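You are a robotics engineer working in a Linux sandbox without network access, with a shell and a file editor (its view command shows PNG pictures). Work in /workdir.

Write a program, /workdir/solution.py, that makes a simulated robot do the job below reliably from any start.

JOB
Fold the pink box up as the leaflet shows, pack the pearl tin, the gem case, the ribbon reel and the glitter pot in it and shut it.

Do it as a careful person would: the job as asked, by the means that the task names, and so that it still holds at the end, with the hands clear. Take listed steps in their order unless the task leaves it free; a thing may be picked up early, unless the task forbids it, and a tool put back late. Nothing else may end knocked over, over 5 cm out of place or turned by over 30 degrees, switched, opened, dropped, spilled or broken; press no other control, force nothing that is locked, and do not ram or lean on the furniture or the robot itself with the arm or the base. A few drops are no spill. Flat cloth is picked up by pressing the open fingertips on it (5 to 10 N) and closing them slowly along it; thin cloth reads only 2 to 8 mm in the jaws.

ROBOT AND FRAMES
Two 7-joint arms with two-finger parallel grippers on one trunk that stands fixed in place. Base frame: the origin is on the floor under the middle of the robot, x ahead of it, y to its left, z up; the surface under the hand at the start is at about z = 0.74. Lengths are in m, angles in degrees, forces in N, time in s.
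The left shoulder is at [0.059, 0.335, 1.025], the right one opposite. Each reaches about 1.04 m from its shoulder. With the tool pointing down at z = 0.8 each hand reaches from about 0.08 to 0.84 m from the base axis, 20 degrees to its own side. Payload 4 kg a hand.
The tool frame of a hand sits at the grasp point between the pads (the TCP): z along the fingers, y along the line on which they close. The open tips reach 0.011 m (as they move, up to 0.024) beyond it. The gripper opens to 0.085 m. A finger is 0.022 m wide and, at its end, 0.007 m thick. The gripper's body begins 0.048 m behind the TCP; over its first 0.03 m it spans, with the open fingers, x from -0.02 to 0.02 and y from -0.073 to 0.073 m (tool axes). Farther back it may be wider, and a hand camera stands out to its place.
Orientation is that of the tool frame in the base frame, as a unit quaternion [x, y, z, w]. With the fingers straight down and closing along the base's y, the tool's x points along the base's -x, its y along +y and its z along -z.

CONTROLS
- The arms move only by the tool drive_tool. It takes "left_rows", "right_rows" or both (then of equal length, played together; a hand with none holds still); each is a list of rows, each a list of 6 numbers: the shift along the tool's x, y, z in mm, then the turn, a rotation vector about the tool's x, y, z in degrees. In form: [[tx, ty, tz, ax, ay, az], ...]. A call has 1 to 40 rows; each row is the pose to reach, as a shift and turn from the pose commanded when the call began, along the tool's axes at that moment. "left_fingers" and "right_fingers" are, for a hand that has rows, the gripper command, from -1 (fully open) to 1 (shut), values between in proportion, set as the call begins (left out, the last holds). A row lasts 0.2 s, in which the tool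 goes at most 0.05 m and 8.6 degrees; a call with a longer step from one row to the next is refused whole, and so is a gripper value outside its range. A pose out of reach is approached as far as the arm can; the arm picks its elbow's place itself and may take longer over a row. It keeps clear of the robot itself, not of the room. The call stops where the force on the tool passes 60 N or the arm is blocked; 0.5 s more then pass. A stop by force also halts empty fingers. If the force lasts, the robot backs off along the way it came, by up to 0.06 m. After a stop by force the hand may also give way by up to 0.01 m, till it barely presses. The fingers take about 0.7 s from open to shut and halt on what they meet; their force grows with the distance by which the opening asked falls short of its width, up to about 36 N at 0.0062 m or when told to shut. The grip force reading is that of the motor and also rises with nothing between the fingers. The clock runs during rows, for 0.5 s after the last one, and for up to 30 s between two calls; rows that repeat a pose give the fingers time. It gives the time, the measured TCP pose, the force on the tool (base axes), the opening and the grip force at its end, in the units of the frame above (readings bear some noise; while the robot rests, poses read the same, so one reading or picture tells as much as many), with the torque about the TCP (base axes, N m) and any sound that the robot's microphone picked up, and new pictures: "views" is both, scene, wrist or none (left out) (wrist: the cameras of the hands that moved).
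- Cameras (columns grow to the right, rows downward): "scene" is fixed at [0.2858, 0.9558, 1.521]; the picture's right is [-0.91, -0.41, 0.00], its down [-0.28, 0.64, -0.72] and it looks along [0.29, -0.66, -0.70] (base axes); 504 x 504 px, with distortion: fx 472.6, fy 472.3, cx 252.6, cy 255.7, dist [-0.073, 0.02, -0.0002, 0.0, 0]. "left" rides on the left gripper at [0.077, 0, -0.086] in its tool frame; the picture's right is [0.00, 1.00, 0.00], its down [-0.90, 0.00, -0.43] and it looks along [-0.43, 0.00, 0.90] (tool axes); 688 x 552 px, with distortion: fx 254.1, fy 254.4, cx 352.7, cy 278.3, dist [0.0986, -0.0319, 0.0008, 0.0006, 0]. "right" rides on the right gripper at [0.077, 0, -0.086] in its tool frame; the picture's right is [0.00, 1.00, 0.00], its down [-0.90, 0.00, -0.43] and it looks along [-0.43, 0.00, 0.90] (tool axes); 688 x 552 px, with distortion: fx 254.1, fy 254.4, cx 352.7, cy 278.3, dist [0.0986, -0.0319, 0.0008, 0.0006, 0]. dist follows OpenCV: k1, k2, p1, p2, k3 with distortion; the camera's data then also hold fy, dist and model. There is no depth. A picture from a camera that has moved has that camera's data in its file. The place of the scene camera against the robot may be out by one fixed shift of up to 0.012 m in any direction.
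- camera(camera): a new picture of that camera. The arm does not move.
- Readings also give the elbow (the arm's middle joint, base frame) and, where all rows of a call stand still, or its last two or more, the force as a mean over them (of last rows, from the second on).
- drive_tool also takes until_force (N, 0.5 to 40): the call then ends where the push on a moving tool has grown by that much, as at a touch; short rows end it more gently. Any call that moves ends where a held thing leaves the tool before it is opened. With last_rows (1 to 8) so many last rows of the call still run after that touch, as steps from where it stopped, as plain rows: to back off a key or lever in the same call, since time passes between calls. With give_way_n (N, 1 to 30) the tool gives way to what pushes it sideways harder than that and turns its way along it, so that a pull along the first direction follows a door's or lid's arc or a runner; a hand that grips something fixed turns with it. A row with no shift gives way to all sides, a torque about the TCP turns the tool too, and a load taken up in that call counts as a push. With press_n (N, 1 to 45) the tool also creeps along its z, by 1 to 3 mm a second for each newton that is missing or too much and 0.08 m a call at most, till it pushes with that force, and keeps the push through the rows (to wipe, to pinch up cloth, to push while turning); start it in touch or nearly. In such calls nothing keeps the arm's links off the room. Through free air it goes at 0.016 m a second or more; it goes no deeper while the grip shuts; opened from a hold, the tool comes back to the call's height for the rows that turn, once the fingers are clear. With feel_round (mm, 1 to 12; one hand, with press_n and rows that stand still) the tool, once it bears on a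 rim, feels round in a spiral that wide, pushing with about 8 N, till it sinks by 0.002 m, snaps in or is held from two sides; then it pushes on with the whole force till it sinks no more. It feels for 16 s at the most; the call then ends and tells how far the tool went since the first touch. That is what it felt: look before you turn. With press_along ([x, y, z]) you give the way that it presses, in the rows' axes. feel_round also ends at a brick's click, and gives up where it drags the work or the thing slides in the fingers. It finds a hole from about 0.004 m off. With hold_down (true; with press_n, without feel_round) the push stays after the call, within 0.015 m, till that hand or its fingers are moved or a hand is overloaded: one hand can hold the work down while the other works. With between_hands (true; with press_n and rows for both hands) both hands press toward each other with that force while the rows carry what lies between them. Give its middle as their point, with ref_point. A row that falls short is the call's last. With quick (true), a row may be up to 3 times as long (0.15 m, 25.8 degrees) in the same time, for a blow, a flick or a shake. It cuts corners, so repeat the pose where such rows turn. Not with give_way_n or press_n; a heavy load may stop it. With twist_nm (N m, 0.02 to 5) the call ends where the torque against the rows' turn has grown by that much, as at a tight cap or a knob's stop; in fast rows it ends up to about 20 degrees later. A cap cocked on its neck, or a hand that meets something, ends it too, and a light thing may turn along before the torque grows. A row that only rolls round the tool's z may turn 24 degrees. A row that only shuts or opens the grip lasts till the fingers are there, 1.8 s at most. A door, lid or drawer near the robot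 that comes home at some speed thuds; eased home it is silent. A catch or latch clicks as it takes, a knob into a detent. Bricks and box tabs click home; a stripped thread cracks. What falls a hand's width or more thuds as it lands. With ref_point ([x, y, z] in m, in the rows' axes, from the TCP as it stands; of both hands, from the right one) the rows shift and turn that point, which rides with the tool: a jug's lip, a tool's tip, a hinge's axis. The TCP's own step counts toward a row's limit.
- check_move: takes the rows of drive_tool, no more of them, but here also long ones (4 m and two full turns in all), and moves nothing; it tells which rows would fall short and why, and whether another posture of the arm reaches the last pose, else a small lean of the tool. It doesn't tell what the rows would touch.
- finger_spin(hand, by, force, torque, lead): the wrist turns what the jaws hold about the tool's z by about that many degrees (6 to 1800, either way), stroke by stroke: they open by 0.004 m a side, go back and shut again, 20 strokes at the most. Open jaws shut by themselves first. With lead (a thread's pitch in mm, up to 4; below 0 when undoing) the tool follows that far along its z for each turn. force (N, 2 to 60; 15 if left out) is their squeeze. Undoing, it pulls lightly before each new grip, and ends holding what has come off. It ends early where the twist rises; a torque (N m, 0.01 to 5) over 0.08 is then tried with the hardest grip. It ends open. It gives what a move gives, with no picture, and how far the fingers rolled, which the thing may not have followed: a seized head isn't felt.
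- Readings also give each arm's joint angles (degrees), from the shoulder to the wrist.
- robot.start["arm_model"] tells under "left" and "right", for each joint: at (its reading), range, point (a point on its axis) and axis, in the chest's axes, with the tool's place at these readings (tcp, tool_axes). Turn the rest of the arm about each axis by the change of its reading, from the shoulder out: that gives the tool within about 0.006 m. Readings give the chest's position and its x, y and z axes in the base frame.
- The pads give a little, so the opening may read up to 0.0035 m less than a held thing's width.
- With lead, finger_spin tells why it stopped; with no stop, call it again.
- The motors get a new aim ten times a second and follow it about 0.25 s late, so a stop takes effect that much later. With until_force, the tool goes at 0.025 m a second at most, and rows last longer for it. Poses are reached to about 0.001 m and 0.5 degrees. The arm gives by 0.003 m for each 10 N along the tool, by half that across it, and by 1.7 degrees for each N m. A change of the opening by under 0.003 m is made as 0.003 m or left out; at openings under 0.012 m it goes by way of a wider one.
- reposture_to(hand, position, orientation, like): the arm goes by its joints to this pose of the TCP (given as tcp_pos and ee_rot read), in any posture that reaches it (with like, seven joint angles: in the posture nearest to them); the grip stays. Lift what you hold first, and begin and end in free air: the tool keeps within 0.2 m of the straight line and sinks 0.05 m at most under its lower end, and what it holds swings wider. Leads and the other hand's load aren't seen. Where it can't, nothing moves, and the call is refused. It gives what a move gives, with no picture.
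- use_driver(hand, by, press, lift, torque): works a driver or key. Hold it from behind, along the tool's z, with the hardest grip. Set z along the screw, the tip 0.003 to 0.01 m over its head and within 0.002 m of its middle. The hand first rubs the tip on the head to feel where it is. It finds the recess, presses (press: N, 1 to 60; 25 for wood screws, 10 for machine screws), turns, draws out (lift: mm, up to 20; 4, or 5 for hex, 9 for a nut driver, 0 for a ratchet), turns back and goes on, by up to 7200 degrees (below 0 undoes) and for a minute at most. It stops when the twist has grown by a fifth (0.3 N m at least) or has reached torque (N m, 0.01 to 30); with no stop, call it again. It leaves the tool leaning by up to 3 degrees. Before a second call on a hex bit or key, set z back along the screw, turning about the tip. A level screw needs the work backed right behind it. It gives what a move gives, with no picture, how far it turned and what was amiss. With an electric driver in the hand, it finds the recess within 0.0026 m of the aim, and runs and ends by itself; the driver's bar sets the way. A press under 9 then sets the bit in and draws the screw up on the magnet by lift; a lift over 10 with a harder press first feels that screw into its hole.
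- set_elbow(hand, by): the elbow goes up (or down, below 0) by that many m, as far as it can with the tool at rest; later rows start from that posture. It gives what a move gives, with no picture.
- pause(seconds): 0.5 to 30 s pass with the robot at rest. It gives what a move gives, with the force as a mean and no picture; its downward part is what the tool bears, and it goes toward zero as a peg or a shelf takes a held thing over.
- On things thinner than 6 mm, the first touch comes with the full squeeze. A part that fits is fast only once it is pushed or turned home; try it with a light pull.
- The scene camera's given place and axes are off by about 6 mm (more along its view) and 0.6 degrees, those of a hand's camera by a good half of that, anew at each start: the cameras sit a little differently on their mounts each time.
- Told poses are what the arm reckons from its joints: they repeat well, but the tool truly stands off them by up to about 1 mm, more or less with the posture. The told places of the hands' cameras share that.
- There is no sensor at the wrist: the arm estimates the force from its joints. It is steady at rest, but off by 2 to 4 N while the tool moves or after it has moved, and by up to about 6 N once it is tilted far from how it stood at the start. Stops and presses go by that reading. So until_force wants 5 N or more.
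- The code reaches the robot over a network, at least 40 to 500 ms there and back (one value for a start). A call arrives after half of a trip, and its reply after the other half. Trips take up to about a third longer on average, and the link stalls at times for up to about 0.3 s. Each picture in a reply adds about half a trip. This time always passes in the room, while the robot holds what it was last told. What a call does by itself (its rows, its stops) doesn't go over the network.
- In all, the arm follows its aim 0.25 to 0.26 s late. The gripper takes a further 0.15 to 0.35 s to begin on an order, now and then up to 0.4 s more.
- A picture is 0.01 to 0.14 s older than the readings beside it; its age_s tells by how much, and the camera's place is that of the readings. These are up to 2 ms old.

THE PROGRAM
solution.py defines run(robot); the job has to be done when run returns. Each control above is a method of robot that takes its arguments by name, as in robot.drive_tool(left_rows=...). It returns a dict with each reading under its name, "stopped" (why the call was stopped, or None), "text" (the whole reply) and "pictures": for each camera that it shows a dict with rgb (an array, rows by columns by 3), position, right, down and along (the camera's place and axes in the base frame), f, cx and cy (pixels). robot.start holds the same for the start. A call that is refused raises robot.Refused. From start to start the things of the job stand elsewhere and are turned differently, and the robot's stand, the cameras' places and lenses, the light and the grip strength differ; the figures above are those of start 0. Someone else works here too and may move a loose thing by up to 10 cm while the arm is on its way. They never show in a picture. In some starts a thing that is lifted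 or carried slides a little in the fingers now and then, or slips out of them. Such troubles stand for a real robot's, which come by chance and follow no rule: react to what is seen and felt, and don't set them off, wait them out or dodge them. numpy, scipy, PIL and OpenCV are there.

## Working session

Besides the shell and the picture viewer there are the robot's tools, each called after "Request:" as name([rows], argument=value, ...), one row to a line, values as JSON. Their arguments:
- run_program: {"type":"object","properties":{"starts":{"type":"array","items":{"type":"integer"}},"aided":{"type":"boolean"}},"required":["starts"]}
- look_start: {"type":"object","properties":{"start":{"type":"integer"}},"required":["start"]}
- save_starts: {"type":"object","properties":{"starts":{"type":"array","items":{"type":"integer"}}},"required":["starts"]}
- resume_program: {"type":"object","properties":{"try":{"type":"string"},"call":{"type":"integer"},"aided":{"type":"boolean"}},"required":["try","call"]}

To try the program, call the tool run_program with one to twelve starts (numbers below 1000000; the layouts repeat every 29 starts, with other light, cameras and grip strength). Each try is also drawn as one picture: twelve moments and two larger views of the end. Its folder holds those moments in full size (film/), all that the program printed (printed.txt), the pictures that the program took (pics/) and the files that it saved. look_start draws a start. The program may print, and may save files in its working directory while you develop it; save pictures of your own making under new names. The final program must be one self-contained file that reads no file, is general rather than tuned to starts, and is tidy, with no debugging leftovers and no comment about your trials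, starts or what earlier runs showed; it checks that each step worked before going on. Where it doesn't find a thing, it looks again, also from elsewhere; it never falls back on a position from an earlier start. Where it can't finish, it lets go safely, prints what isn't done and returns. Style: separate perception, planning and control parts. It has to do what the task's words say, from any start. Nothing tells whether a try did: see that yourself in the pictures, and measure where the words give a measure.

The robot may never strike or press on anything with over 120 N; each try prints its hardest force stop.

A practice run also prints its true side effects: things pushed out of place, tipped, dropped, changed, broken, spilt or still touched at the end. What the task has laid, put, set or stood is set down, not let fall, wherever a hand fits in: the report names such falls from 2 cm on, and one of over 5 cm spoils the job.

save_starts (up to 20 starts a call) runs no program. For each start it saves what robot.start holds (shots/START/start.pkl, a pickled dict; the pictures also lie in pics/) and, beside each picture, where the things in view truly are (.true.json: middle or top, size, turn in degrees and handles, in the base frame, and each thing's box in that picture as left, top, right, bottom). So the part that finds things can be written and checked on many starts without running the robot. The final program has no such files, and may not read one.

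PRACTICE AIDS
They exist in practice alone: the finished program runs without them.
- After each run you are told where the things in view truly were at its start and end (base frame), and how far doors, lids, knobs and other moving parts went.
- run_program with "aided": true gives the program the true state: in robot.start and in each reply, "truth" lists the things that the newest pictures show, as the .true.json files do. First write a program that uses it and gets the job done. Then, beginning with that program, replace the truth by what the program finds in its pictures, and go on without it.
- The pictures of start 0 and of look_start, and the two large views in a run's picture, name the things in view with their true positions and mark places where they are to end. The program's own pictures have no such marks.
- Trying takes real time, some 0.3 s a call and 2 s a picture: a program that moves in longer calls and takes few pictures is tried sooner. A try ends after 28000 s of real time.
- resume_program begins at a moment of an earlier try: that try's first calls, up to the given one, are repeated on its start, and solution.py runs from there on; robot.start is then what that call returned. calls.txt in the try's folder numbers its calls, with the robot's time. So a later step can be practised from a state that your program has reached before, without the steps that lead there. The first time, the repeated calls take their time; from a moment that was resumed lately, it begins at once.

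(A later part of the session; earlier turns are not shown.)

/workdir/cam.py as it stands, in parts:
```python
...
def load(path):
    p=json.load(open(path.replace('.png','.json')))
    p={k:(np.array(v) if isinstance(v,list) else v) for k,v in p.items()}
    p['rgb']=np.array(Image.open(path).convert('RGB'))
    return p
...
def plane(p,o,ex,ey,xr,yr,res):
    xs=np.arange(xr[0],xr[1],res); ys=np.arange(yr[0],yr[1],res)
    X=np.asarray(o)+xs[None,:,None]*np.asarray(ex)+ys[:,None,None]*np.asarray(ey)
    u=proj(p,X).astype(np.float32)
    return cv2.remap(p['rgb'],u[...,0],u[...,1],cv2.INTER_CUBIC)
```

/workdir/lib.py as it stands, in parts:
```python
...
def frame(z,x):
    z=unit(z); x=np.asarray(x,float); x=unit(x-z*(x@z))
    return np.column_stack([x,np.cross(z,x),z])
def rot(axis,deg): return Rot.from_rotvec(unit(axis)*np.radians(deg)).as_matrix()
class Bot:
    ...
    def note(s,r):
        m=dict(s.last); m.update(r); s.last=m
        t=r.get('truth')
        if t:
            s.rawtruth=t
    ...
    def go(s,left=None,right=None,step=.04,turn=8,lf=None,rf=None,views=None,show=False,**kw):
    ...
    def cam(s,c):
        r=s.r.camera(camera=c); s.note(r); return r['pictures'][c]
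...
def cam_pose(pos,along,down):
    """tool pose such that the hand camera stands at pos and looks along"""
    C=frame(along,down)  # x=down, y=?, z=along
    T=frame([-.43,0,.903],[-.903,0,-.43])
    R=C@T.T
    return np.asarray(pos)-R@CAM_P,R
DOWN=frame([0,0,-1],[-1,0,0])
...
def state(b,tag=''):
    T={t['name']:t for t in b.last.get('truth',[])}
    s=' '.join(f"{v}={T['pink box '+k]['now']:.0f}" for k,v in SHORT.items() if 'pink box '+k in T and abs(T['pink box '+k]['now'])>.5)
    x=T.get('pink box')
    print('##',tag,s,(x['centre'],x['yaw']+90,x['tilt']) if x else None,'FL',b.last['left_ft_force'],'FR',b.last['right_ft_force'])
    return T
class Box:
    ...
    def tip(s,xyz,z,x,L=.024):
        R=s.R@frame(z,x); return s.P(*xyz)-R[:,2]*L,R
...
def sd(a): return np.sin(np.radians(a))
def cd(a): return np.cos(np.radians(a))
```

Request:
resume_program(try="005_start0", call=5, aided=true)

```text
start 0: the program ran to its end; ended at 38 s after 14 calls; force stops 0; side effects: kit box is still touched; picture: runs/009_start0/film.png
truly, at the start (base frame, m): pink box middle [0.52, 0.167, 0.741], turned -77.0 degrees; pearl tin middle [0.489, -0.076, 0.754], turned -8.0 degrees; pink box inside top [0.522, 0.167, 0.743], turned -77.0 degrees; gem case middle [0.572, -0.088, 0.754], turned -8.0 degrees; ribbon reel middle [0.476, -0.159, 0.754], turned -8.0 degrees; glitter pot middle [0.559, -0.172, 0.754], turned -8.0 degrees; supplies tray middle [0.524, -0.124, 0.745], turned -8.0 degrees; pink box front wall middle [0.427, 0.146, 0.741], turned to -0.0 degrees (shut 90.0, open 0.0); pink box left side middle [0.496, 0.275, 0.741], turned to 0.0 degrees (shut 90.0, open 0.0); pink box back wall middle [0.614, 0.188, 0.741], turned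 to -0.0 degrees (shut 90.0, open 0.0); pink box wall top middle [0.4, 0.139, 0.741], turned to -0.0 degrees (shut 90.0, open 0.0); pink box right side middle [0.545, 0.059, 0.741], turned to 0.0 degrees (shut 90.0, open 0.0); pink box left front ear middle [0.401, 0.253, 0.741], turned to -0.0 degrees (shut 90.0, open 0.0); pink box left back ear middle [0.589, 0.296, 0.741], turned to 0.0 degrees (shut 90.0, open 0.0); pink box inner wall middle [0.374, 0.133, 0.741], turned to 0.0 degrees (shut 90.0, open 0.0); pink box right front ear middle [0.45, 0.037, 0.741], turned to -0.0 degrees (shut 90.0, open 0.0)
truly, at the end (base frame, m): pink box middle [0.522, 0.168, 0.741], turned -77.0 degrees; pearl tin middle [0.489, -0.076, 0.754], turned -8.0 degrees; pink box inside top [0.523, 0.168, 0.743], turned -77.0 degrees; gem case middle [0.572, -0.088, 0.754], turned -8.0 degrees; ribbon reel middle [0.476, -0.159, 0.754], turned -8.0 degrees; glitter pot middle [0.559, -0.172, 0.754], turned -8.0 degrees; pink box right side middle [0.546, 0.064, 0.755], turned to 32.9 degrees (shut 90.0, open 0.0); pink box left side middle [0.496, 0.276, 0.741], turned to 0.1 degrees (shut 90.0, open 0.0); pink box front wall middle [0.429, 0.146, 0.742], turned to 0.0 degrees (shut 90.0, open 0.0); pink box back wall middle [0.615, 0.19, 0.741], turned to 0.1 degrees (shut 90.0, open 0.0); pink box right front ear middle [0.451, 0.042, 0.755], turned to -0.0 degrees (shut 90.0, open 0.0); pink box right back ear middle [0.639, 0.086, 0.754], turned to 0.1 degrees (shut 90.0, open 0.0); pink box left back ear middle [0.589, 0.297, 0.742], turned to 0.1 degrees (shut 90.0, open 0.0); pink box left front ear middle [0.402, 0.253, 0.742], turned to 0.0 degrees (shut 90.0, open 0.0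); pink box wall top middle [0.402, 0.14, 0.742], turned to -0.0 degrees (shut 90.0, open 0.0); supplies tray middle [0.524, -0.124, 0.745], turned -8.0 degrees
truly, parts that move: pink box front wall turns from 90 (shut) to 0 (open) degrees: -0 at the start, -0 to -0 on the way, 0 at the end; pink box left side turns from 90 (shut) to 0 (open) degrees: 0 at the start, 0 to 0.1 on the way, 0.1 at the end; pink box back wall turns from 90 (shut) to 0 (open) degrees: -0 at the start, -0 to 0.1 on the way, 0.1 at the end; pink box wall top turns from 90 (shut) to 0 (open) degrees: -0 at the start, -0 to -0 on the way, -0 at the end; pink box right side turns from 90 (shut) to 0 (open) degrees: 0 at the start, 0 to 70.1 on the way, 32.9 at the end; pink box left front ear turns from 90 (shut) to 0 (open) degrees: -0 at the start, -0 to -0 on the way, 0 at the end; pink box left back ear turns from 90 (shut) to 0 (open) degrees: 0 at the start, 0 to 0.1 on the way, 0.1 at the end; pink box inner wall turns from 90 (shut) to 0 (open) degrees: 0 at the start, 0 to 0 on the way, -0 at the end
t=13.7 right p=[0.5524 0.032  0.7637] err=[ 2.6 -7.4  0.3] aerr=0.9 F=[1.1, -8.4, 5.4] w=0.0 q=[ 20  64 -38  66  40  63 133]
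## 0  ([0.521, 0.167, 0.741], 13.0, 0) FL [-7.2, 3.8, 29.3] FR [1.1, -8.4, 5.4]
t=15.4 right p=[0.5519 0.0335 0.7744] err=[ 2.7 -8.2 -3.7] aerr=1.2 F=[2.9, -9.6, -2.5] w=0.0 q=[ 20  63 -39  65  39  65 133]
## 20 RS=13 ([0.521, 0.167, 0.741], 13.0, 0) FL [-7.4, 4.0, 29.6] FR [2.9, -9.6, -2.5]
[   0.7591 -137.1869   10.4   ]
## free  ([0.521, 0.167, 0.741], 13.0, 0) FL [-7.2, 3.8, 29.5] FR [1.4, 1.2, -0.2]
t=19.8 right p=[0.5522 0.0319 0.764 ] err=[ 2.4 -7.5  0.6] aerr=0.9 F=[0.4, -9.4, 5.5] w=0.0 q=[ 20  64 -38  66  39  63 133]
## 0  ([0.521, 0.167, 0.741], 13.0, 0) FL [-6.8, 3.8, 29.1] FR [0.4, -9.4, 5.5]
t=22.5 right p=[0.5504 0.0399 0.7894] err=[ 2.7 -8.5 -1.7] aerr=1.2 F=[1.6, -10.0, 1.3] w=0.0 q=[ 21  62 -39  64  38  67 134]
## 40 RS=33 ([0.521, 0.167, 0.741], 13.0, 0) FL [-6.8, 4.0, 29.1] FR [1.6, -10.0, 1.3]
[   0.7373 -130.6135   25.4   ]
## free RS=11 ([0.521, 0.167, 0.741], 13.0, 0) FL [-6.9, 4.0, 29.4] FR [0.0, 1.7, -0.2]
t=27.0 right p=[0.5542 0.0266 0.7639] err=[  4.4 -12.8   0.5] aerr=1.2 F=[-0.2, -15.5, 6.0] w=0.0 q=[ 20  64 -38  66  39  63 133]
## 0 RS=11 ([0.522, 0.168, 0.741], 13.0, 0) FL [-6.1, 5.4, 29.0] FR [-0.2, -15.5, 6.0]
## 60 RS=70 ([0.522, 0.168, 0.741], 13.0, 0) FL [-6.2, 5.3, 29.3] FR [2.9, -3.4, 2.0]
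[   1.5183 -114.7834   36.4   ]
## free RS=33 ([0.522, 0.168, 0.741], 13.0, 0) FL [-6.1, 5.2, 29.3] FR [0.4, 0.9, -0.3]
##  RS=33 ([0.522, 0.168, 0.741], 13.0, 0) FL [-5.7, 5.0, 29.0] FR [0.6, 0.9, -0.1]
```

```bash
cd /workdir; cat > solution.py <<'E'
import sys; sys.path.insert(0,'/workdir')
from lib import *
def run(robot):
    b=Bot(robot); B=Box((.5215,.168),13)
    def T(y,z): return B.tip((0,-y,z),[0,0,-1],[-1,0,0])
    def arc(a,r=38): return T(86.5+r*cd(a)+1.5*sd(a)+5, 1.5+r*sd(a)-1.5*cd(a))
    for top,hold in ((90,0),(90,0),(90,20),(120,0),(150,0),(165,0),(175,0),(175,10)):
        b.go(right=[T(150,30),T(110,38)]+[arc(a) for a in range(80,top+1,5)],step=.02); state(b,top)
        if hold: b.note(robot.pause(seconds=hold)); state(b,'held')
        b.go(right=[arc(a) for a in range(top,80,-10)]+[T(150,35)],step=.02); state(b,'free')
    r=robot.pause(seconds=20); b.note(r); state(b)
E
```

```text
(no output)
```

Request:
resume_program(try="009_start0", call=18, aided=true)

```text
start 0: the program ran to its end; ended at 136 s after 19 calls; force stops 0; side effects: kit box is still touched; picture: runs/010_start0/film.png
truly, at the start (base frame, m): pink box middle [0.52, 0.167, 0.741], turned -77.0 degrees; pearl tin middle [0.489, -0.076, 0.754], turned -8.0 degrees; pink box inside top [0.522, 0.167, 0.743], turned -77.0 degrees; gem case middle [0.572, -0.088, 0.754], turned -8.0 degrees; ribbon reel middle [0.476, -0.159, 0.754], turned -8.0 degrees; glitter pot middle [0.559, -0.172, 0.754], turned -8.0 degrees; supplies tray middle [0.524, -0.124, 0.745], turned -8.0 degrees; pink box front wall middle [0.427, 0.146, 0.741], turned to -0.0 degrees (shut 90.0, open 0.0); pink box left side middle [0.496, 0.275, 0.741], turned to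 0.0 degrees (shut 90.0, open 0.0); pink box back wall middle [0.614, 0.188, 0.741], turned to -0.0 degrees (shut 90.0, open 0.0); pink box wall top middle [0.4, 0.139, 0.741], turned to -0.0 degrees (shut 90.0, open 0.0); pink box right side middle [0.545, 0.059, 0.741], turned to 0.0 degrees (shut 90.0, open 0.0); pink box left front ear middle [0.401, 0.253, 0.741], turned to -0.0 degrees (shut 90.0, open 0.0); pink box left back ear middle [0.589, 0.296, 0.741], turned to 0.0 degrees (shut 90.0, open 0.0); pink box inner wall middle [0.374, 0.133, 0.741], turned to 0.0 degrees (shut 90.0, open 0.0); pink box right front ear middle [0.45, 0.037, 0.741], turned to -0.0 degrees (shut 90.0, open 0.0)
truly, at the end (base frame, m): pink box middle [0.523, 0.167, 0.741], turned -77.0 degrees; pearl tin middle [0.489, -0.076, 0.754], turned -8.0 degrees; pink box inside top [0.525, 0.168, 0.743], turned -77.0 degrees; gem case middle [0.572, -0.088, 0.754], turned -8.0 degrees; ribbon reel middle [0.476, -0.159, 0.754], turned -8.0 degrees; glitter pot middle [0.559, -0.172, 0.754], turned -8.0 degrees; pink box right side middle [0.548, 0.063, 0.755], turned to 32.8 degrees (shut 90.0, open 0.0); pink box left side middle [0.498, 0.275, 0.742], turned to 0.2 degrees (shut 90.0, open 0.0); pink box back wall middle [0.616, 0.189, 0.741], turned to 0.1 degrees (shut 90.0, open 0.0); pink box front wall middle [0.43, 0.145, 0.742], turned to 0.0 degrees (shut 90.0, open 0.0); pink box right front ear middle [0.453, 0.041, 0.754], turned to -0.0 degrees (shut 90.0, open 0.0); pink box right back ear middle [0.64, 0.085, 0.754], turned to 0.0 degrees (shut 90.0, open 0.0); pink box left back ear middle [0.59, 0.297, 0.742], turned to 0.1 degrees (shut 90.0, open 0.0); pink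 box left front ear middle [0.403, 0.252, 0.742], turned to 0.0 degrees (shut 90.0, open 0.0); pink box wall top middle [0.403, 0.139, 0.742], turned to -0.0 degrees (shut 90.0, open 0.0); supplies tray middle [0.524, -0.124, 0.745], turned -8.0 degrees
truly, parts that move: pink box front wall turns from 90 (shut) to 0 (open) degrees: -0 at the start, -0 to -0 on the way, 0 at the end; pink box left side turns from 90 (shut) to 0 (open) degrees: 0 at the start, 0 to 0.2 on the way, 0.2 at the end; pink box back wall turns from 90 (shut) to 0 (open) degrees: -0 at the start, -0 to 0.1 on the way, 0.1 at the end; pink box wall top turns from 90 (shut) to 0 (open) degrees: -0 at the start, -0 to -0 on the way, -0 at the end; pink box right side turns from 90 (shut) to 0 (open) degrees: 0 at the start, 0 to 70.1 on the way, 32.8 at the end; pink box left front ear turns from 90 (shut) to 0 (open) degrees: -0 at the start, -0 to -0 on the way, 0 at the end; pink box left back ear turns from 90 (shut) to 0 (open) degrees: 0 at the start, 0 to 0.1 on the way, 0.1 at the end; pink box inner wall turns from 90 (shut) to 0 (open) degrees: 0 at the start, 0 to 0 on the way, -0 at the end
## 90 RS=33 ([0.522, 0.168, 0.741], 13.0, 0) FL [-5.8, 5.0, 28.9] FR [0.5, -0.1, 0.4]
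## free RS=33 ([0.522, 0.168, 0.741], 13.0, 0) FL [-5.8, 5.4, 29.2] FR [-0.1, 1.6, -1.0]
## 90 RS=33 ([0.522, 0.168, 0.741], 13.0, 0) FL [-5.7, 5.0, 29.0] FR [0.6, 1.5, -1.0]
## free RS=33 ([0.522, 0.168, 0.741], 13.0, 0) FL [-5.6, 4.8, 28.8] FR [1.0, 1.2, -0.7]
## 90 RS=33 ([0.522, 0.168, 0.741], 13.0, 0) FL [-5.5, 4.8, 28.8] FR [0.6, 1.1, -0.8]
## held RS=33 ([0.522, 0.168, 0.741], 13.0, 0) FL [-4.8, 4.4, 28.5] FR [0.8, 1.3, -0.7]
## free RS=33 ([0.522, 0.168, 0.741], 13.0, 0) FL [-4.8, 5.1, 28.8] FR [0.2, 1.2, -0.3]
## 120 RS=33 ([0.522, 0.168, 0.741], 13.0, 0) FL [-5.1, 4.9, 30.3] FR [0.6, 0.7, -1.2]
## free RS=33 ([0.522, 0.168, 0.741], 13.0, 0) FL [-5.2, 5.2, 30.6] FR [-0.1, 2.0, -0.5]
## 150 RS=33 ([0.522, 0.168, 0.741], 13.0, 0) FL [-5.0, 4.6, 30.3] FR [-0.2, 0.7, -0.2]
## free RS=33 ([0.522, 0.168, 0.741], 13.0, 0) FL [-5.0, 4.9, 30.4] FR [-0.4, 1.9, -0.4]
## 165 RS=33 ([0.523, 0.168, 0.741], 13.0, 0) FL [-4.8, 4.6, 30.2] FR [0.6, 0.9, -0.6]
## free RS=33 ([0.523, 0.168, 0.741], 13.0, 0) FL [-4.7, 4.5, 30.1] FR [0.8, 2.3, -1.0]
## 175 RS=33 ([0.523, 0.167, 0.741], 13.0, 0) FL [-4.5, 4.4, 29.9] FR [0.7, 2.7, 0.0]
## free RS=33 ([0.523, 0.167, 0.741], 13.0, 0) FL [-4.5, 4.6, 30.2] FR [0.0, 2.5, 1.0]
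## 175 RS=33 ([0.523, 0.167, 0.741], 13.0, 0) FL [-4.3, 4.3, 29.9] FR [0.0, 1.7, -0.6]
## held RS=33 ([0.523, 0.167, 0.741], 13.0, 0) FL [-4.0, 4.1, 29.8] FR [0.4, 2.0, -0.8]
## free RS=33 ([0.523, 0.167, 0.741], 13.0, 0) FL [-3.9, 4.1, 29.8] FR [1.6, 1.5, 0.5]
##  RS=33 ([0.523, 0.167, 0.741], 13.0, 0) FL [-3.6, 3.7, 29.7] FR [1.6, 1.6, 0.7]
```

```bash
cd /workdir; sed -i "s/,(x\['centre'\],x\['yaw'\]+90,x\['tilt'\]) if x else None,'FL',b.last\['left_ft_force'\],'FR',b.last\['right_ft_force'\])/,(x['centre'][:2],x['yaw']+90,x['tilt']) if x else None,'F',*[np.round(b.last[h+'_ft_force']).astype(int) for h in ('left','right')])/" lib.py
cat > solution.py <<'E'
import sys; sys.path.insert(0,'/workdir')
from lib import *
def run(robot):
    b=Bot(robot); B=Box((.5215,.168),13)
    def T(y,z): return B.tip((0,-y,z),[0,0,-1],[-1,0,0])
    def arc(a,r=38): return T(86.5+r*cd(a)+1.5*sd(a)+5, 1.5+r*sd(a)-1.5*cd(a))
    b.go(right=[T(150,10),T(130,20)],step=.01)
    for top,hold in ((90,0),(90,0),(90,20),(120,0),(150,0),(165,0),(175,0),(175,10)):
        b.go(right=[arc(a) for a in range(50,top+1,5)],step=.02); state(b,top)
        if hold: b.note(robot.pause(seconds=hold)); state(b,'held')
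        b.go(right=[arc(a) for a in range(top,40,-10)]+[T(140,20)],step=.02); state(b,'free')
    r=robot.pause(seconds=20); b.note(r); state(b)
    b.go(right=(np.array([.45,-.08,.95]),DOWN))
    b.go(left=(b.cmd['left'][0]+[0,0,.2],b.cmd['left'][1]),lf=-1)
    b.go(left=cam_pose([.45,.12,.96],[0,-1,0],[0,0,1]))
    for f in (1,-1):
        b.go(right=(np.array([.45,-.08,.92]),DOWN),rf=f); b.go(right=[b.cmd['right']]*4);b.cam('left')
        b.go(right=(np.array([.45,-.08,.92]),rot([0,0,1],90)@DOWN)); b.cam('left')
E
```

```text
(no output)
```

Request:
resume_program(try="009_start0", call=18, aided=true)

```text
start 0: the program ran to its end; ended at 169 s after 33 calls; force stops 0; side effects: none; picture: runs/011_start0/film.png
truly, at the start (base frame, m): pink box middle [0.52, 0.167, 0.741], turned -77.0 degrees; pearl tin middle [0.489, -0.076, 0.754], turned -8.0 degrees; pink box inside top [0.522, 0.167, 0.743], turned -77.0 degrees; gem case middle [0.572, -0.088, 0.754], turned -8.0 degrees; ribbon reel middle [0.476, -0.159, 0.754], turned -8.0 degrees; glitter pot middle [0.559, -0.172, 0.754], turned -8.0 degrees; supplies tray middle [0.524, -0.124, 0.745], turned -8.0 degrees; pink box front wall middle [0.427, 0.146, 0.741], turned to -0.0 degrees (shut 90.0, open 0.0); pink box left side middle [0.496, 0.275, 0.741], turned to 0.0 degrees (shut 90.0, open 0.0); pink box back wall middle [0.614, 0.188, 0.741], turned to -0.0 degrees (shut 90.0, open 0.0); pink box wall top middle [0.4, 0.139, 0.741], turned to -0.0 degrees (shut 90.0, open 0.0); pink box right side middle [0.545, 0.059, 0.741], turned to 0.0 degrees (shut 90.0, open 0.0); pink box left front ear middle [0.401, 0.253, 0.741], turned to -0.0 degrees (shut 90.0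, open 0.0); pink box left back ear middle [0.589, 0.296, 0.741], turned to 0.0 degrees (shut 90.0, open 0.0); pink box inner wall middle [0.374, 0.133, 0.741], turned to 0.0 degrees (shut 90.0, open 0.0); pink box right front ear middle [0.45, 0.037, 0.741], turned to -0.0 degrees (shut 90.0, open 0.0)
truly, at the end (base frame, m): pink box middle [0.522, 0.168, 0.741], turned -76.0 degrees; pearl tin middle [0.489, -0.076, 0.754], turned -8.0 degrees; pink box inside top [0.524, 0.168, 0.743], turned -76.0 degrees; gem case middle [0.572, -0.088, 0.754], turned -8.0 degrees; ribbon reel middle [0.476, -0.159, 0.754], turned -8.0 degrees; glitter pot middle [0.559, -0.172, 0.754], turned -8.0 degrees; supplies tray middle [0.524, -0.124, 0.745], turned -8.0 degrees; pink box right front ear middle [0.46, 0.046, 0.767], turned to -43.9 degrees (shut 90.0, open 0.0); pink box right side middle [0.542, 0.086, 0.766], turned to 95.8 degrees (shut 90.0, open 0.0); pink box front wall middle [0.429, 0.146, 0.742], turned to 0.0 degrees (shut 90.0, open 0.0); pink box wall top middle [0.403, 0.139, 0.742], turned to -0.0 degrees (shut 90.0, open 0.0); pink box inner wall middle [0.376, 0.133, 0.742], turned to -0.0 degrees (shut 90.0, open 0.0); pink box right back ear middle [0.632, 0.089, 0.767], turned to -43.9 degrees (shut 90.0, open 0.0); pink box back wall middle [0.616, 0.19, 0.742], turned to 0.0 degrees (shut 90.0, open 0.0); pink box left front ear middle [0.402, 0.253, 0.742], turned to 0.0 degrees (shut 90.0, open 0.0); pink box left side middle [0.497, 0.276, 0.742], turned to 0.2 degrees (shut 90.0, open 0.0)
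truly, parts that move: pink box front wall turns from 90 (shut) to 0 (open) degrees: -0 at the start, -0 to -0 on the way, 0 at the end; pink box left side turns from 90 (shut) to 0 (open) degrees: 0 at the start, 0 to 0.2 on the way, 0.2 at the end; pink box back wall turns from 90 (shut) to 0 (open) degrees: -0 at the start, -0 to 0.1 on the way, 0 at the end; pink box wall top turns from 90 (shut) to 0 (open) degrees: -0 at the start, -0 to -0 on the way, -0 at the end; pink box right side turns from 90 (shut) to 0 (open) degrees: 0 at the start, 0 to 160.4 on the way, 95.8 at the end; pink box left front ear turns from 90 (shut) to 0 (open) degrees: -0 at the start, -0 to -0 on the way, 0 at the end; pink box left back ear turns from 90 (shut) to 0 (open) degrees: 0 at the start, 0 to 0.1 on the way, 0.1 at the end; pink box inner wall turns from 90 (shut) to 0 (open) degrees: 0 at the start, 0 to 0 on the way, -0 at the end
## 90 RS=96 ([0.522, 0.168], 13.0, 0) F [-6  5 29] [ 2 -2 -2]
## free RS=48 ([0.522, 0.168], 13.0, 0) F [-6  5 29] [0 2 0]
## 90 RS=98 ([0.522, 0.168], 13.0, 0) F [-6  5 29] [ 1 -2 -1]
## free RS=51 ([0.522, 0.168], 13.0, 0) F [-6  5 29] [0 2 0]
## 90 RS=98 ([0.522, 0.168], 13.0, 0) F [-6  5 29] [ 0 -2 -1]
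## held RS=98 ([0.522, 0.168], 13.0, 0) F [-5  4 29] [ 1 -1 -1]
## free RS=57 ([0.522, 0.168], 13.0, 0) F [-5  4 28] [ 0  2 -1]
## 120 RS=122 ([0.522, 0.168], 13.0, 0) F [-5  4 28] [ 1 -2  1]
## free RS=64 ([0.522, 0.168], 13.0, 0) F [-5  4 29] [1 2 0]
## 150 RS=141 RFE=-11 RBE=-11 ([0.522, 0.168], 13.0, 0) F [-5  5 30] [-1 -8  6]
## free RS=74 RFE=-2 RBE=-2 ([0.522, 0.168], 13.0, 0) F [-5  5 30] [-1  1  0]
t=90.0 right p=[0.5353 0.1108 0.7857] err=[ 1.4 -3.4  8.9] aerr=0.4 F=[-3.9, -10.3, 15.7] w=0.0 q=[ 29  66 -38  54  37  70 131]
## 165 RS=147 RFE=-27 RBE=-27 ([0.523, 0.168], 13.0, 0) F [-4  5 30] [ -4 -10  16]
## free RS=81 RFE=-15 RBE=-15 ([0.523, 0.168], 13.0, 0) F [-5  5 30] [0 2 0]
t=99.8 right p=[0.5351 0.1135 0.7807] err=[ 1.5 -2.1 10.4] aerr=0.4 F=[-3.6, -9.5, 16.6] w=0.0 q=[ 30  67 -38  54  37  70 131]
## 175 RS=156 RFE=-58 RBE=-57 ([0.523, 0.168], 13.0, 0) F [-4  5 29] [ -4 -10  17]
## free RS=87 RFE=-35 RBE=-35 ([0.523, 0.168], 13.0, 0) F [-4  5 30] [1 2 0]
t=109.8 right p=[0.5349 0.1144 0.7784] err=[ 1.3 -1.2  8.1] aerr=0.3 F=[-3.1, -7.4, 15.0] w=0.0 q=[ 30  67 -37  54  37  69 132]
## 175 RS=160 RFE=-75 RBE=-75 ([0.523, 0.168], 13.0, 0) F [-4  5 29] [-3 -7 15]
## held RS=160 RFE=-77 RBE=-77 ([0.523, 0.168], 13.0, 0) F [-4  5 29] [-2 -6 15]
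## free RS=96 RFE=-44 RBE=-44 ([0.523, 0.168], 13.0, 0) F [-4  5 30] [0 2 0]
##  RS=96 RFE=-44 RBE=-44 ([0.523, 0.168], 13.0, 0) F [-3  4 30] [1 2 0]
t=148.7 left p=[0.5094 0.2154 0.951 ] err=[ -0.3  -1.8 -13.6] aerr=0.7 F=[-1.1, 0.2, -3.1] w=0.0848 q=[-39  34 -57 102   8  47 152]
t=153.1 left p=[0.4556 0.0228 0.9761] err=[  5.6  13.6 -16.4] aerr=8.4 F=[-0.6, -2.0, -1.8] w=0.0848 q=[ -17  115 -144  116   92   85  176]
```

```bash
cd /workdir; ls runs/011_start0/pics/*.png; python3 -c "
from cam import *
import glob
fs=sorted(glob.glob('runs/011_start0/pics/*_left.png'))[-4:]
out=[]
for f in fs:
    p=load(f); print(p['position'],p['along'])
    im=plane(p,[.45,-.08,.92],[1,0,0],[0,0,-1],(-.11,.11),(-.2,.04),.0005).copy()
    im=(255*(im/255.)**.5).astype(np.uint8)
    for x in range(-100,101,20):
        for z in range(-180,40,20): cv2.circle(im,(int((x+110)*2),int((z+200)*2)),1,(255,0,0),-1)
    out.append(cv2.resize(im,None,fx=1.7,fy=1.7,interpolation=cv2.INTER_CUBIC))
Image.fromarray(np.vstack([np.hstack(out[:2]),np.hstack(out[2:])])).save('tmp/a.png')
"
```

```text
runs/011_start0/pics/062_left.png
runs/011_start0/pics/064_left.png
runs/011_start0/pics/068_left.png
runs/011_start0/pics/070_left.png
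[0.4409 0.1341 0.949 ] [ 0.0998 -0.994  -0.0432]
[0.4409 0.1341 0.949 ] [ 0.0999 -0.994  -0.0433]
[0.4409 0.1341 0.949 ] [ 0.0999 -0.994  -0.0432]
[0.4409 0.134  0.949 ] [ 0.0998 -0.994  -0.0433]
```

View /workdir/tmp/a.png

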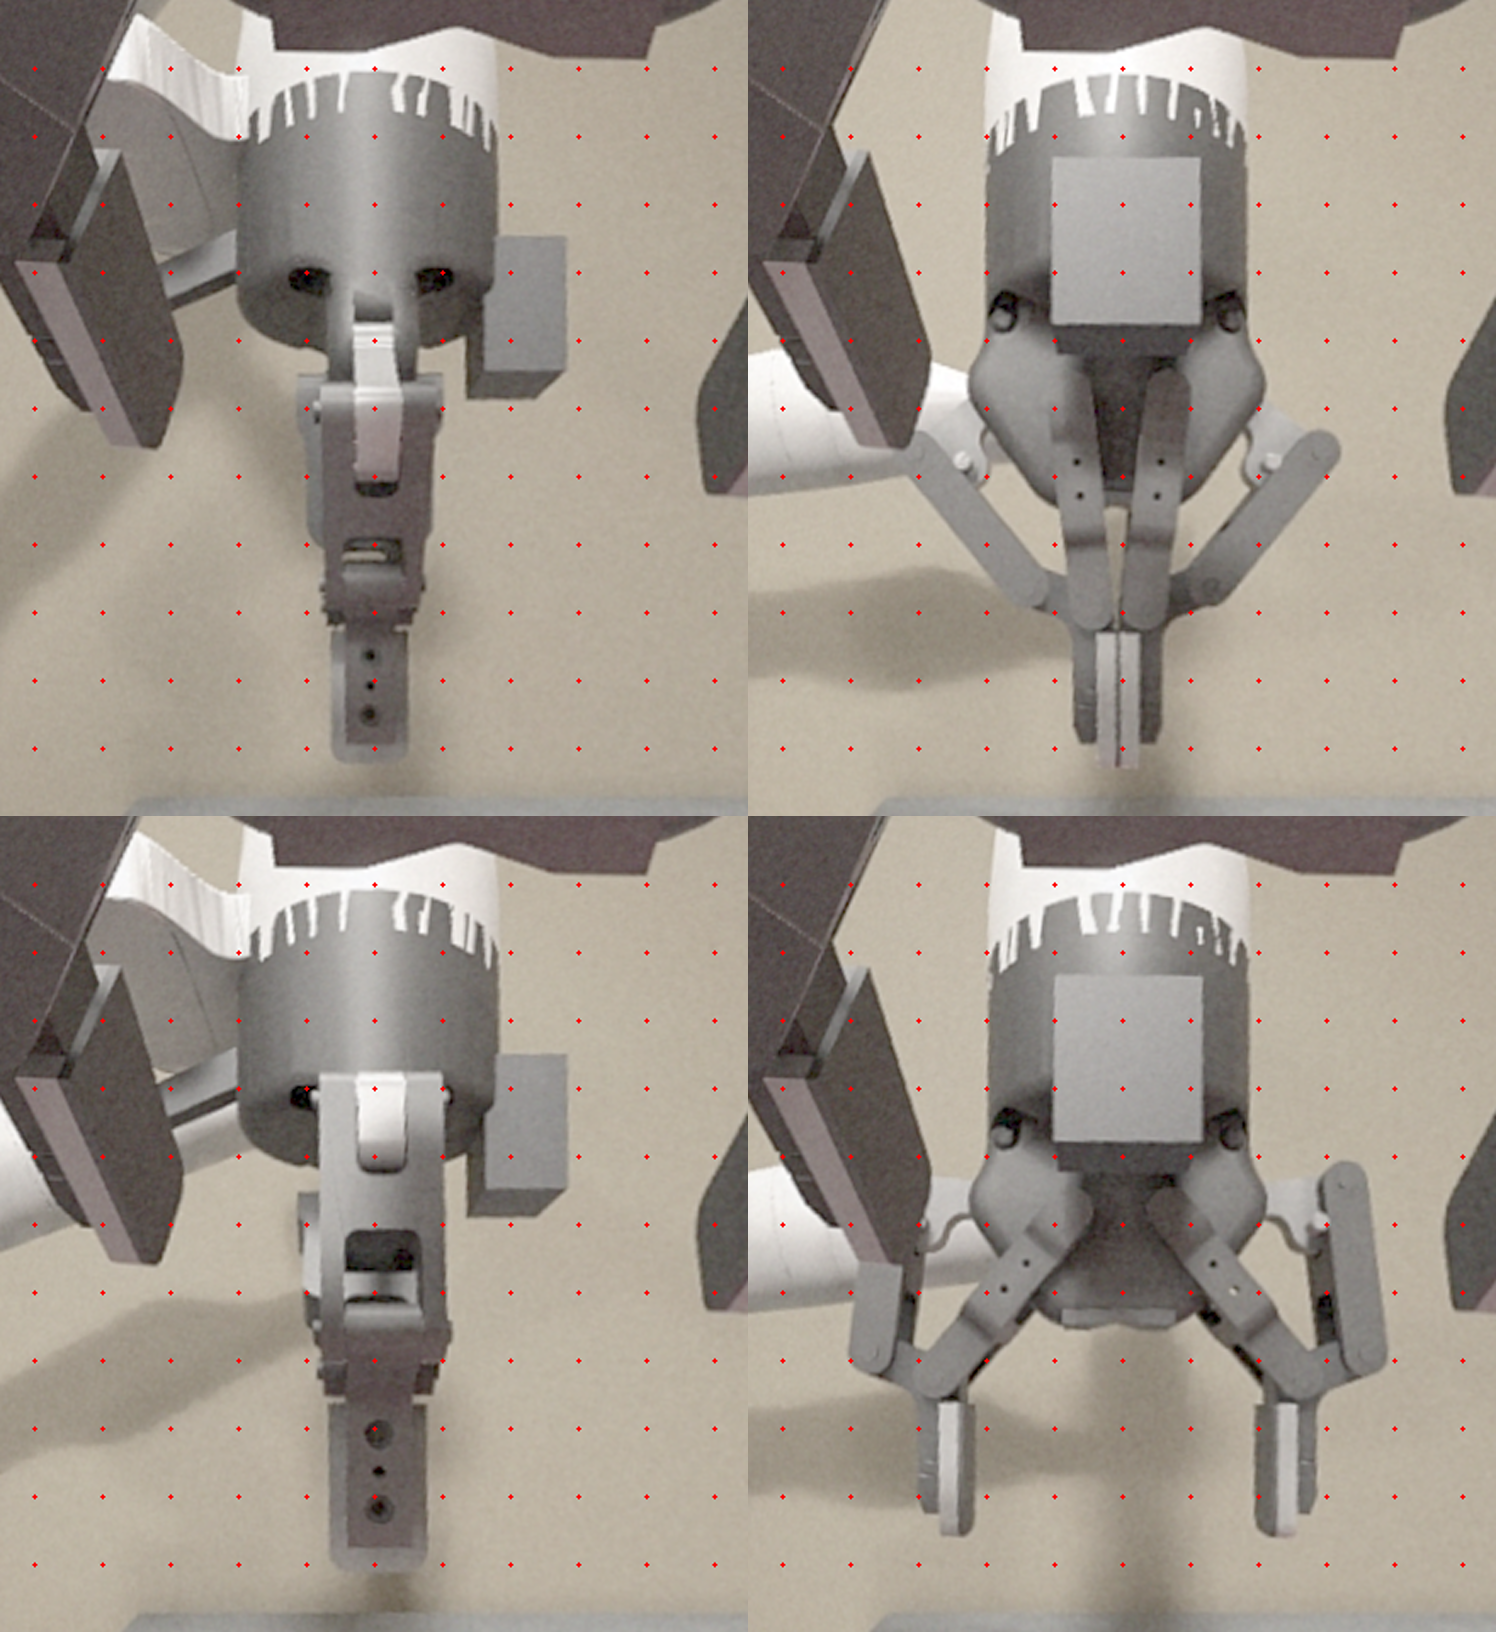

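```bash
cd /workdir; python3 -c "
from cam import *
out=[]
for s in range(29):
    p=load(f'shots/{s}/pics/000_scene.png')
    im=plane(p,[0,0,.74],[0,-1,0],[-1,0,0],(-.7,.45),(-1.1,-.05),.0035).copy()
    for y in (-.4,-.2,0,.2,.4,.6):
        for x in (.2,.4,.6,.8,1.): cv2.circle(im,(int((.7-y)/.0035),int((1.1-x)/.0035)),2,(255,0,0) if y==0 else (0,0,255),-1)
    cv2.putText(im,str(s),(5,20),0,.7,(255,255,0),2)
    out.append(im)
out.append(out[0]*0)
Image.fromarray(np.vstack([np.hstack(out[i:i+6]) for i in range(0,30,6)])).save('tmp/a.png')
"
```

```text
(no output)
```

View /workdir/tmp/a.png

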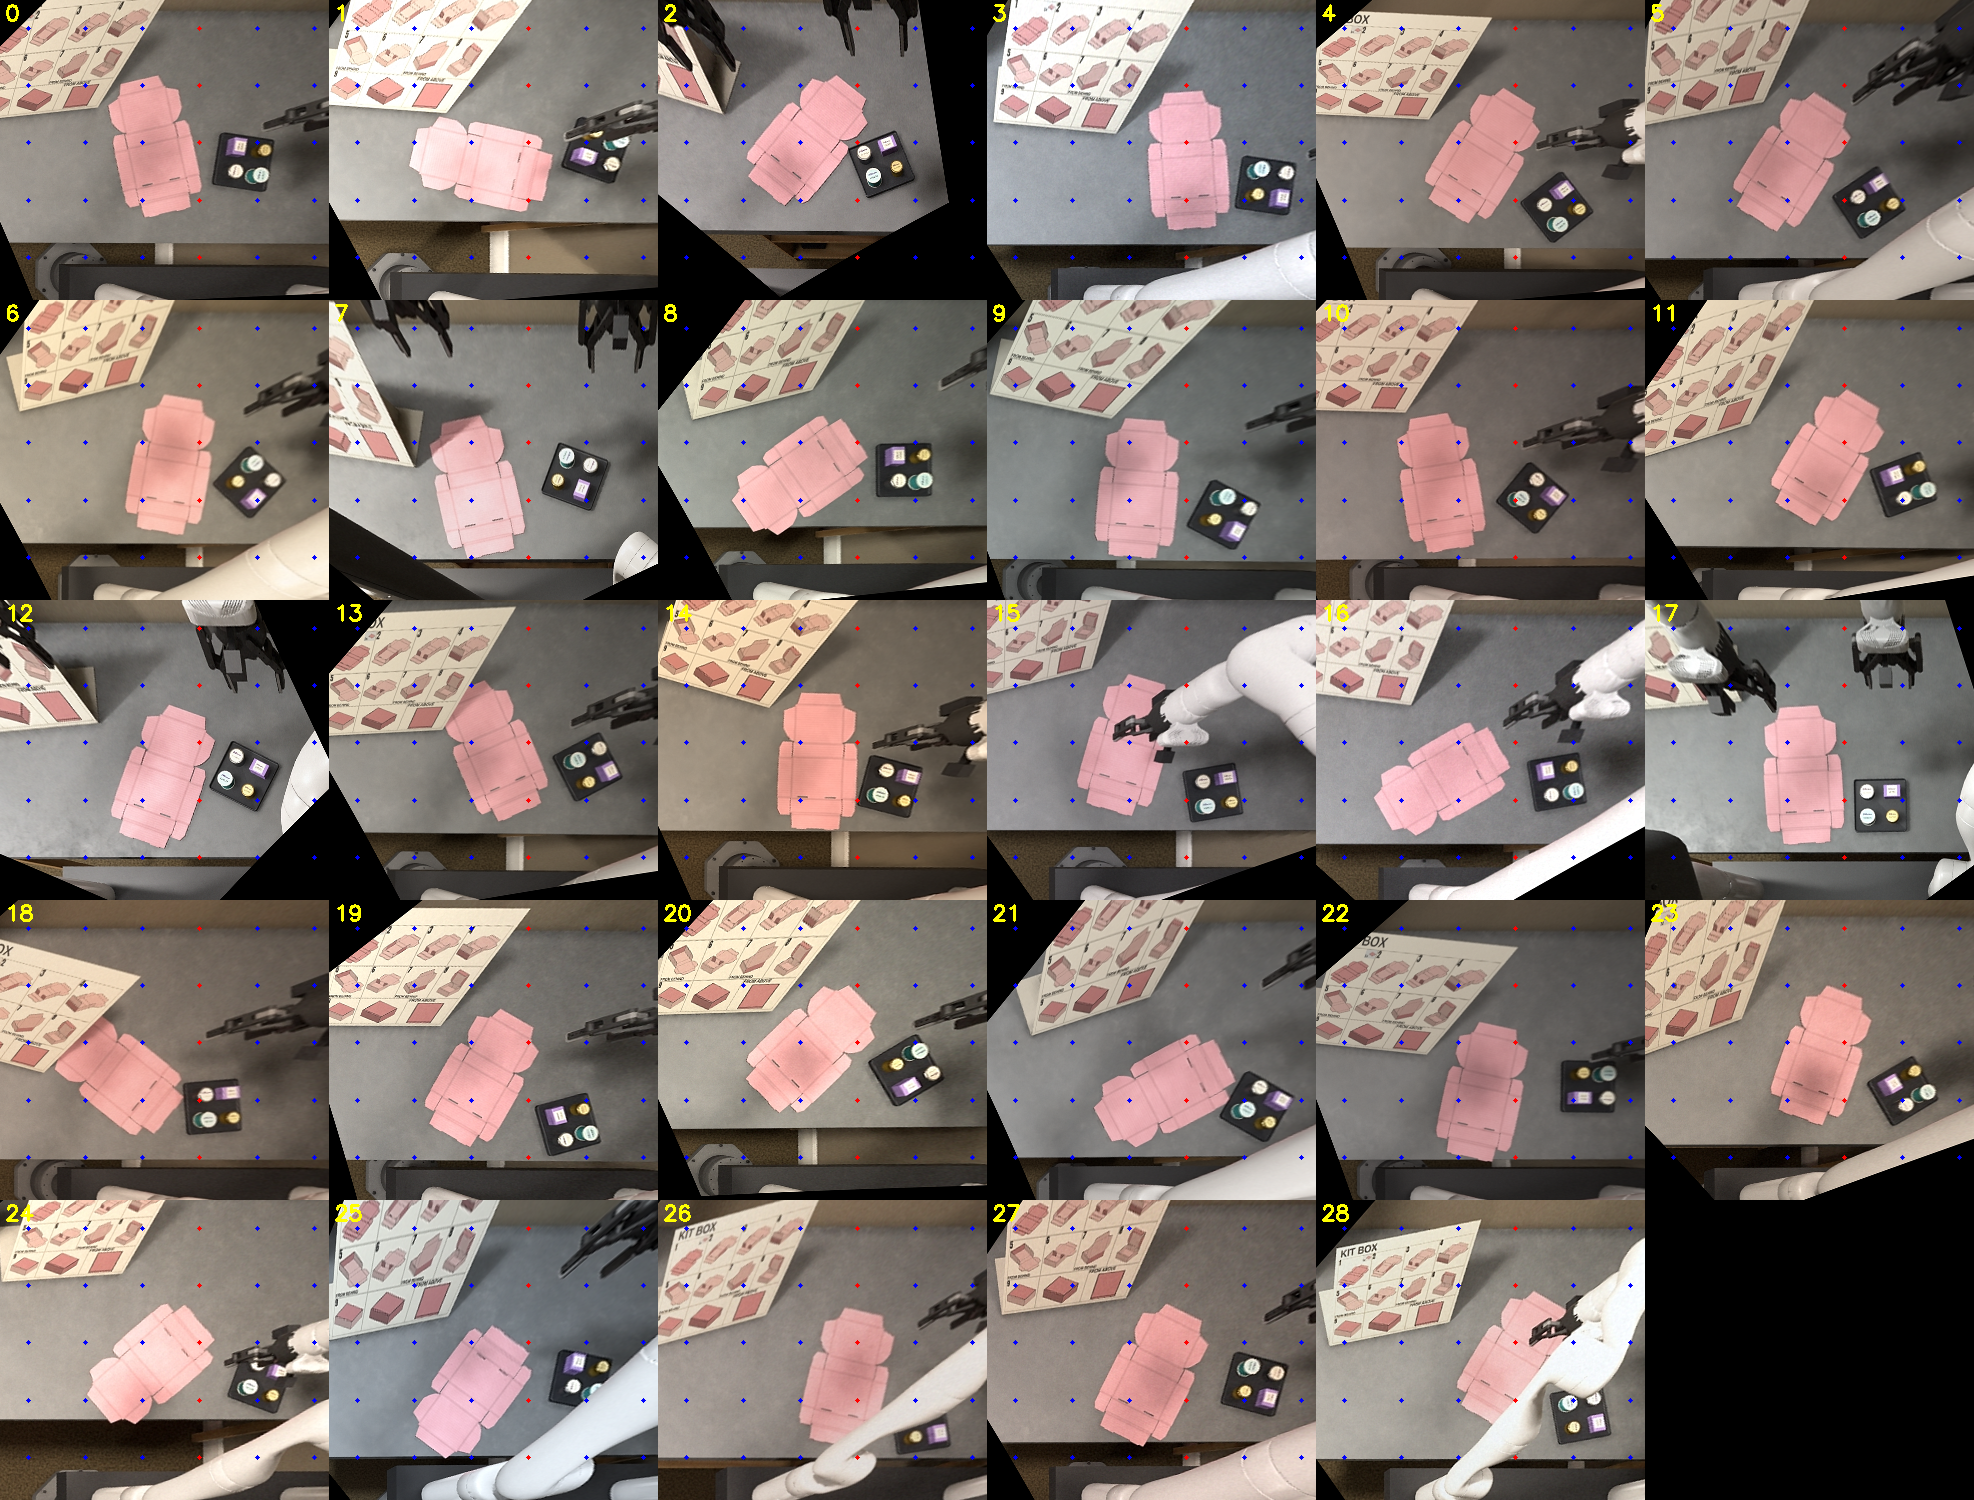

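```bash
cd /workdir; cat > model.py <<'E'
"""offline geometry: box panels and gripper, mm, box frame"""
import numpy as np, cv2
from scipy.spatial import cKDTree, ConvexHull
from lib import rot,frame,unit,sd,cd
def mir(p): return p+[(x,-y) for x,y in p[::-1]]
SIDE=[(-68.2,86.5),(68.2,86.5),(68.2,135),(-68.2,135)]
FE=[(-68.2,89.3),(-68.2,133.3),(-106.5,133.3),(-126.5,123.5),(-126.5,89.3)]
BE=[(68.2,89.3),(122.3,89.3),(122.3,123.5),(104,133.3),(68.2,133.3)]
WING=[(126,82),(245.5,82),(231,122),(170,122),(150,112),(139,104),(132,97),(127.5,89)]
def fl(p): return [(x,-y) for x,y in p[::-1]]
# name: parent, hinge point, axis, outline
PAN={'base':(None,None,None,mir([(-71.5,86.5),(71.5,86.5)])),
 'LS':('base',(0,86.5),(1,0,0),SIDE),'RS':('base',(0,-86.5),(-1,0,0),fl(SIDE)),
 'LFE':('LS',(-68.2,0),(0,1,0),FE),'RFE':('RS',(-68.2,0),(0,1,0),fl(FE)),
 'LBE':('LS',(68.2,0),(0,-1,0),BE),'RBE':('RS',(68.2,0),(0,-1,0),fl(BE)),
 'FW':('base',(-71.5,0),(0,1,0),mir([(-119.6,87.3),(-71.5,87.3)])),
 'WT':('FW',(-119.6,0),(0,1,0),mir([(-126.2,84),(-119.6,84)])),
 'IW':('WT',(-126.2,0),(0,1,0),mir([(-171.5,29.5),(-174.3,31.5),(-174.3,63.5),(-171.5,65.5),(-171.5,81),(-126.2,84)])),
 'BW':('base',(71.5,0),(0,-1,0),mir([(71.5,87.3),(119.5,87.3)])),
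 'LID':('BW',(119.5,0),(0,-1,0),mir([(119.5,83),(252.7,83)])),
 'LW':('LID',(0,82),(1,0,0),WING),'RW':('LID',(0,-82),(-1,0,0),fl(WING)),
 'FL':('LID',(252.7,0),(0,-1,0),mir([(252.7,77),(292,65)]))}
def frames(A):
    F={'base':(np.eye(3),np.array([0,0,1.5]))}
    for n,(par,h,ax,_) in PAN.items():
        if par is None: continue
        Rp,tp=F[par]; R=rot(ax,A.get(n,0)); h=np.array([*h,0.])
        F[n]=(Rp@R,Rp@(h-R@h)+tp)
    return F
def polydist(P,poly):
    a=np.array(poly,float); b=np.roll(a,-1,0); d=b-a
    t=np.clip(((P[:,None]-a)*d).sum(2)/(d*d).sum(1),0,1)
    D=np.linalg.norm(P[:,None]-a-t[...,None]*d,axis=2).min(1)
    c=((a[:,1]>P[:,None,1])!=(b[:,1]>P[:,None,1]))&(P[:,None,0]<a[:,0]+(P[:,None,1]-a[:,1])*d[:,0]/np.where(d[:,1]==0,1,d[:,1]))
    return np.where(c.sum(1)%2==1,-D,D)
def pandist(pts,A,names=None):
    F=frames(A); out={}
    for n in names or PAN:
        R,t=F[n]; q=(pts-t)@R
        a=polydist(q[:,:2],PAN[n][3]); z=np.abs(q[:,2])-1.5
        out[n]=float((np.hypot(np.maximum(a,0),np.maximum(z,0))+np.minimum(np.maximum(a,z),0)).min())
    return out
def reach(w): return -32.9+np.sqrt(57.15**2-(w/2-5.7)**2)
def hullpts(V,s):
    V=np.array(V,float); out=[]
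    for tri in ConvexHull(V).simplices:
        a,b,c=V[tri]; n=int(max(np.linalg.norm(a-b),np.linalg.norm(a-c),np.linalg.norm(b-c))/s)+1
        for i in range(n+1):
            for j in range(n+1-i): out.append(a+(b-a)*i/n+(c-a)*j/n)
    out=np.array(out); _,i=np.unique(np.round(out/s*1.5),axis=0,return_index=True)
    return np.vstack([out[i],V])
def bx(x,y,z): return [(a,b,c) for a in x for b in y for c in z]
_c={}
def grip(w):
    w=round(w)
    if w in _c: return _c[w]
    r=reach(w); h=w/2-(1 if w==0 else 0); P=[]
    P.append(hullpts(bx((-11,11),(h,h+6.3),(r-37.5,r)),2))
    P.append(hullpts([(s*x,h+y,r-d) for s in(-1,1) for x,y,d in((7,6.3,6.5),(7,10.5,6.5),(7,13,12),(13.5,33,48),(13.5,33,56),(13.5,22,58),(13.5,1,50),(13.5,1,42))],2))
    t=w/85; a=np.array([h+27,r-53]); b=np.array([58+9*t,-68-24*t])
    P.append(hullpts([(x,p[0]+6*cd(k),p[1]+6*sd(k)) for x in(-17,17) for p in(a,b) for k in range(0,360,45)],4))
    P.append(hullpts([(x,p[0]+6*cd(k),p[1]+6*sd(k)) for x in(-19.5,19.5) for p in((h+7,r-46),(12.7,-80)) for k in range(0,360,45)],4))
    P=np.vstack(P); P=np.vstack([P,P*[1,-1,1]])
    O=[hullpts(bx((-20,20),(-20,20),(-48,-60))+bx((-20,20),(-43,43),(-75,-100)),6),
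       hullpts([(38*cd(k),38*sd(k),z) for k in range(0,360,30) for z in(-90,-165)],8),
       hullpts([(46*cd(k),46*sd(k),z) for k in range(0,360,30) for z in(-165,-340)],12),
       hullpts(bx((-53,-28),(-19,19),(-105,-146)),6),
       hullpts(bx((60,100),(-20,20),(-78,-118)),6),
       hullpts(bx((40,82),(-45,45),(-160,-205)),8)]
    _c[w]=np.vstack([P]+O); return _c[w]
def hand(tip,R,w=0): return (grip(w)-[0,0,reach(w)])@R.T+np.asarray(tip,float)
def gap(a,b): return cKDTree(a).query(b)[0].min()
def near(pts,A,lim=8):
    low=pts[pts[:,2]<260]
    d={k:round(v,1) for k,v in pandist(low,A).items() if v<lim}
    if pts[:,2].min()<lim: d['table']=round(pts[:,2].min(),1)
    return d
def draw(A,hands,size=420,sc=.85,c=(30,0,110)):
    F=frames(A); ims=[]
    for ex,ey in(((1,0,0),(0,0,-1)),((0,-1,0),(0,0,-1)),((1,0,0),(0,-1,0))):
        im=np.full((size,size,3),255,np.uint8); M=np.array([ex,ey],float)*sc
        f=lambda p:np.round((p-c)@M.T+size/2).astype(np.int32)
        for H,col in zip(hands,((0,0,255),(0,150,0))):
            u=f(H); u=u[((u>=0)&(u<size)).all(1)]; im[u[:,1],u[:,0]]=col
        for n in PAN:
            R,t=F[n]; cv2.polylines(im,[f(np.c_[PAN[n][3],np.zeros(len(PAN[n][3]))]@R.T+t)],True,(255,0,80),1)
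        ims.append(im)
    return np.hstack(ims)
def tool(cam_az,lean=0,lean_az=0):
    """camera toward azimuth cam_az; body leaning by lean degrees toward lean_az"""
    return rot([-sd(lean_az),cd(lean_az),0],lean)@frame([0,0,-1],[cd(cam_az),sd(cam_az),0])
def touch(A,name,uv,R,w=0,side=-1):
    """tip place so that the hand just touches the panel's outer face, tip centre over flat point uv"""
    Rp,tp=frames(A)[name]; n=Rp[:,2]*side
    tip=Rp@np.array([*uv,0])+tp
    q=(hand(tip,R,w)-tp)@Rp; ins=polydist(q[:,:2],PAN[name][3])<=0
    if not ins.any(): return tip
    return tip+n*(1.5-(q[ins,2]*side).min())
E
python3 -c "
from model import *
from PIL import Image
out=[]
R=tool(0,15,-90)
for a in (30,60,90,120,135):
    t=touch({'RS':a},'RS',(0,-122),R); H=hand((0,40,3),tool(0,20,90)); P=hand(t,R)
    print(a,t.round(1),near(P,{'RS':a}),gap(H,P))
out.append(draw({'RS':a},[H,P]))
A={'RS':75,'LS':135}; R=tool(0,10,90)
t=touch(A,'LS',(0,122),R);P=hand(t,R); H=hand((0,-30,3),tool(0,15,-90)); print(near(H,A),gap(H,P))
out.append(draw(A,[P,H]))
Image.fromarray(np.vstack(out)).save('tmp/a.png')
"
```

```text
30 [   0.  -147.   -32.3] {'RS': 0.0, 'table': np.float64(-33.7)} 125.14381423710334
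60 [   0. -122.   22.] {'RS': -0.0} 96.56582452095837
90 [  0.  -96.4  37. ] {'RS': -0.0} 75.14672070947051
120 [  0.  -73.3  34.9] {'RS': 0.0} 53.058424061637645
135 [  0.  -64.3  29.5] {'RS': -0.0} 42.72142963397157
{'base': -1.4, 'table': np.float64(1.6)} 18.37539232553867
```

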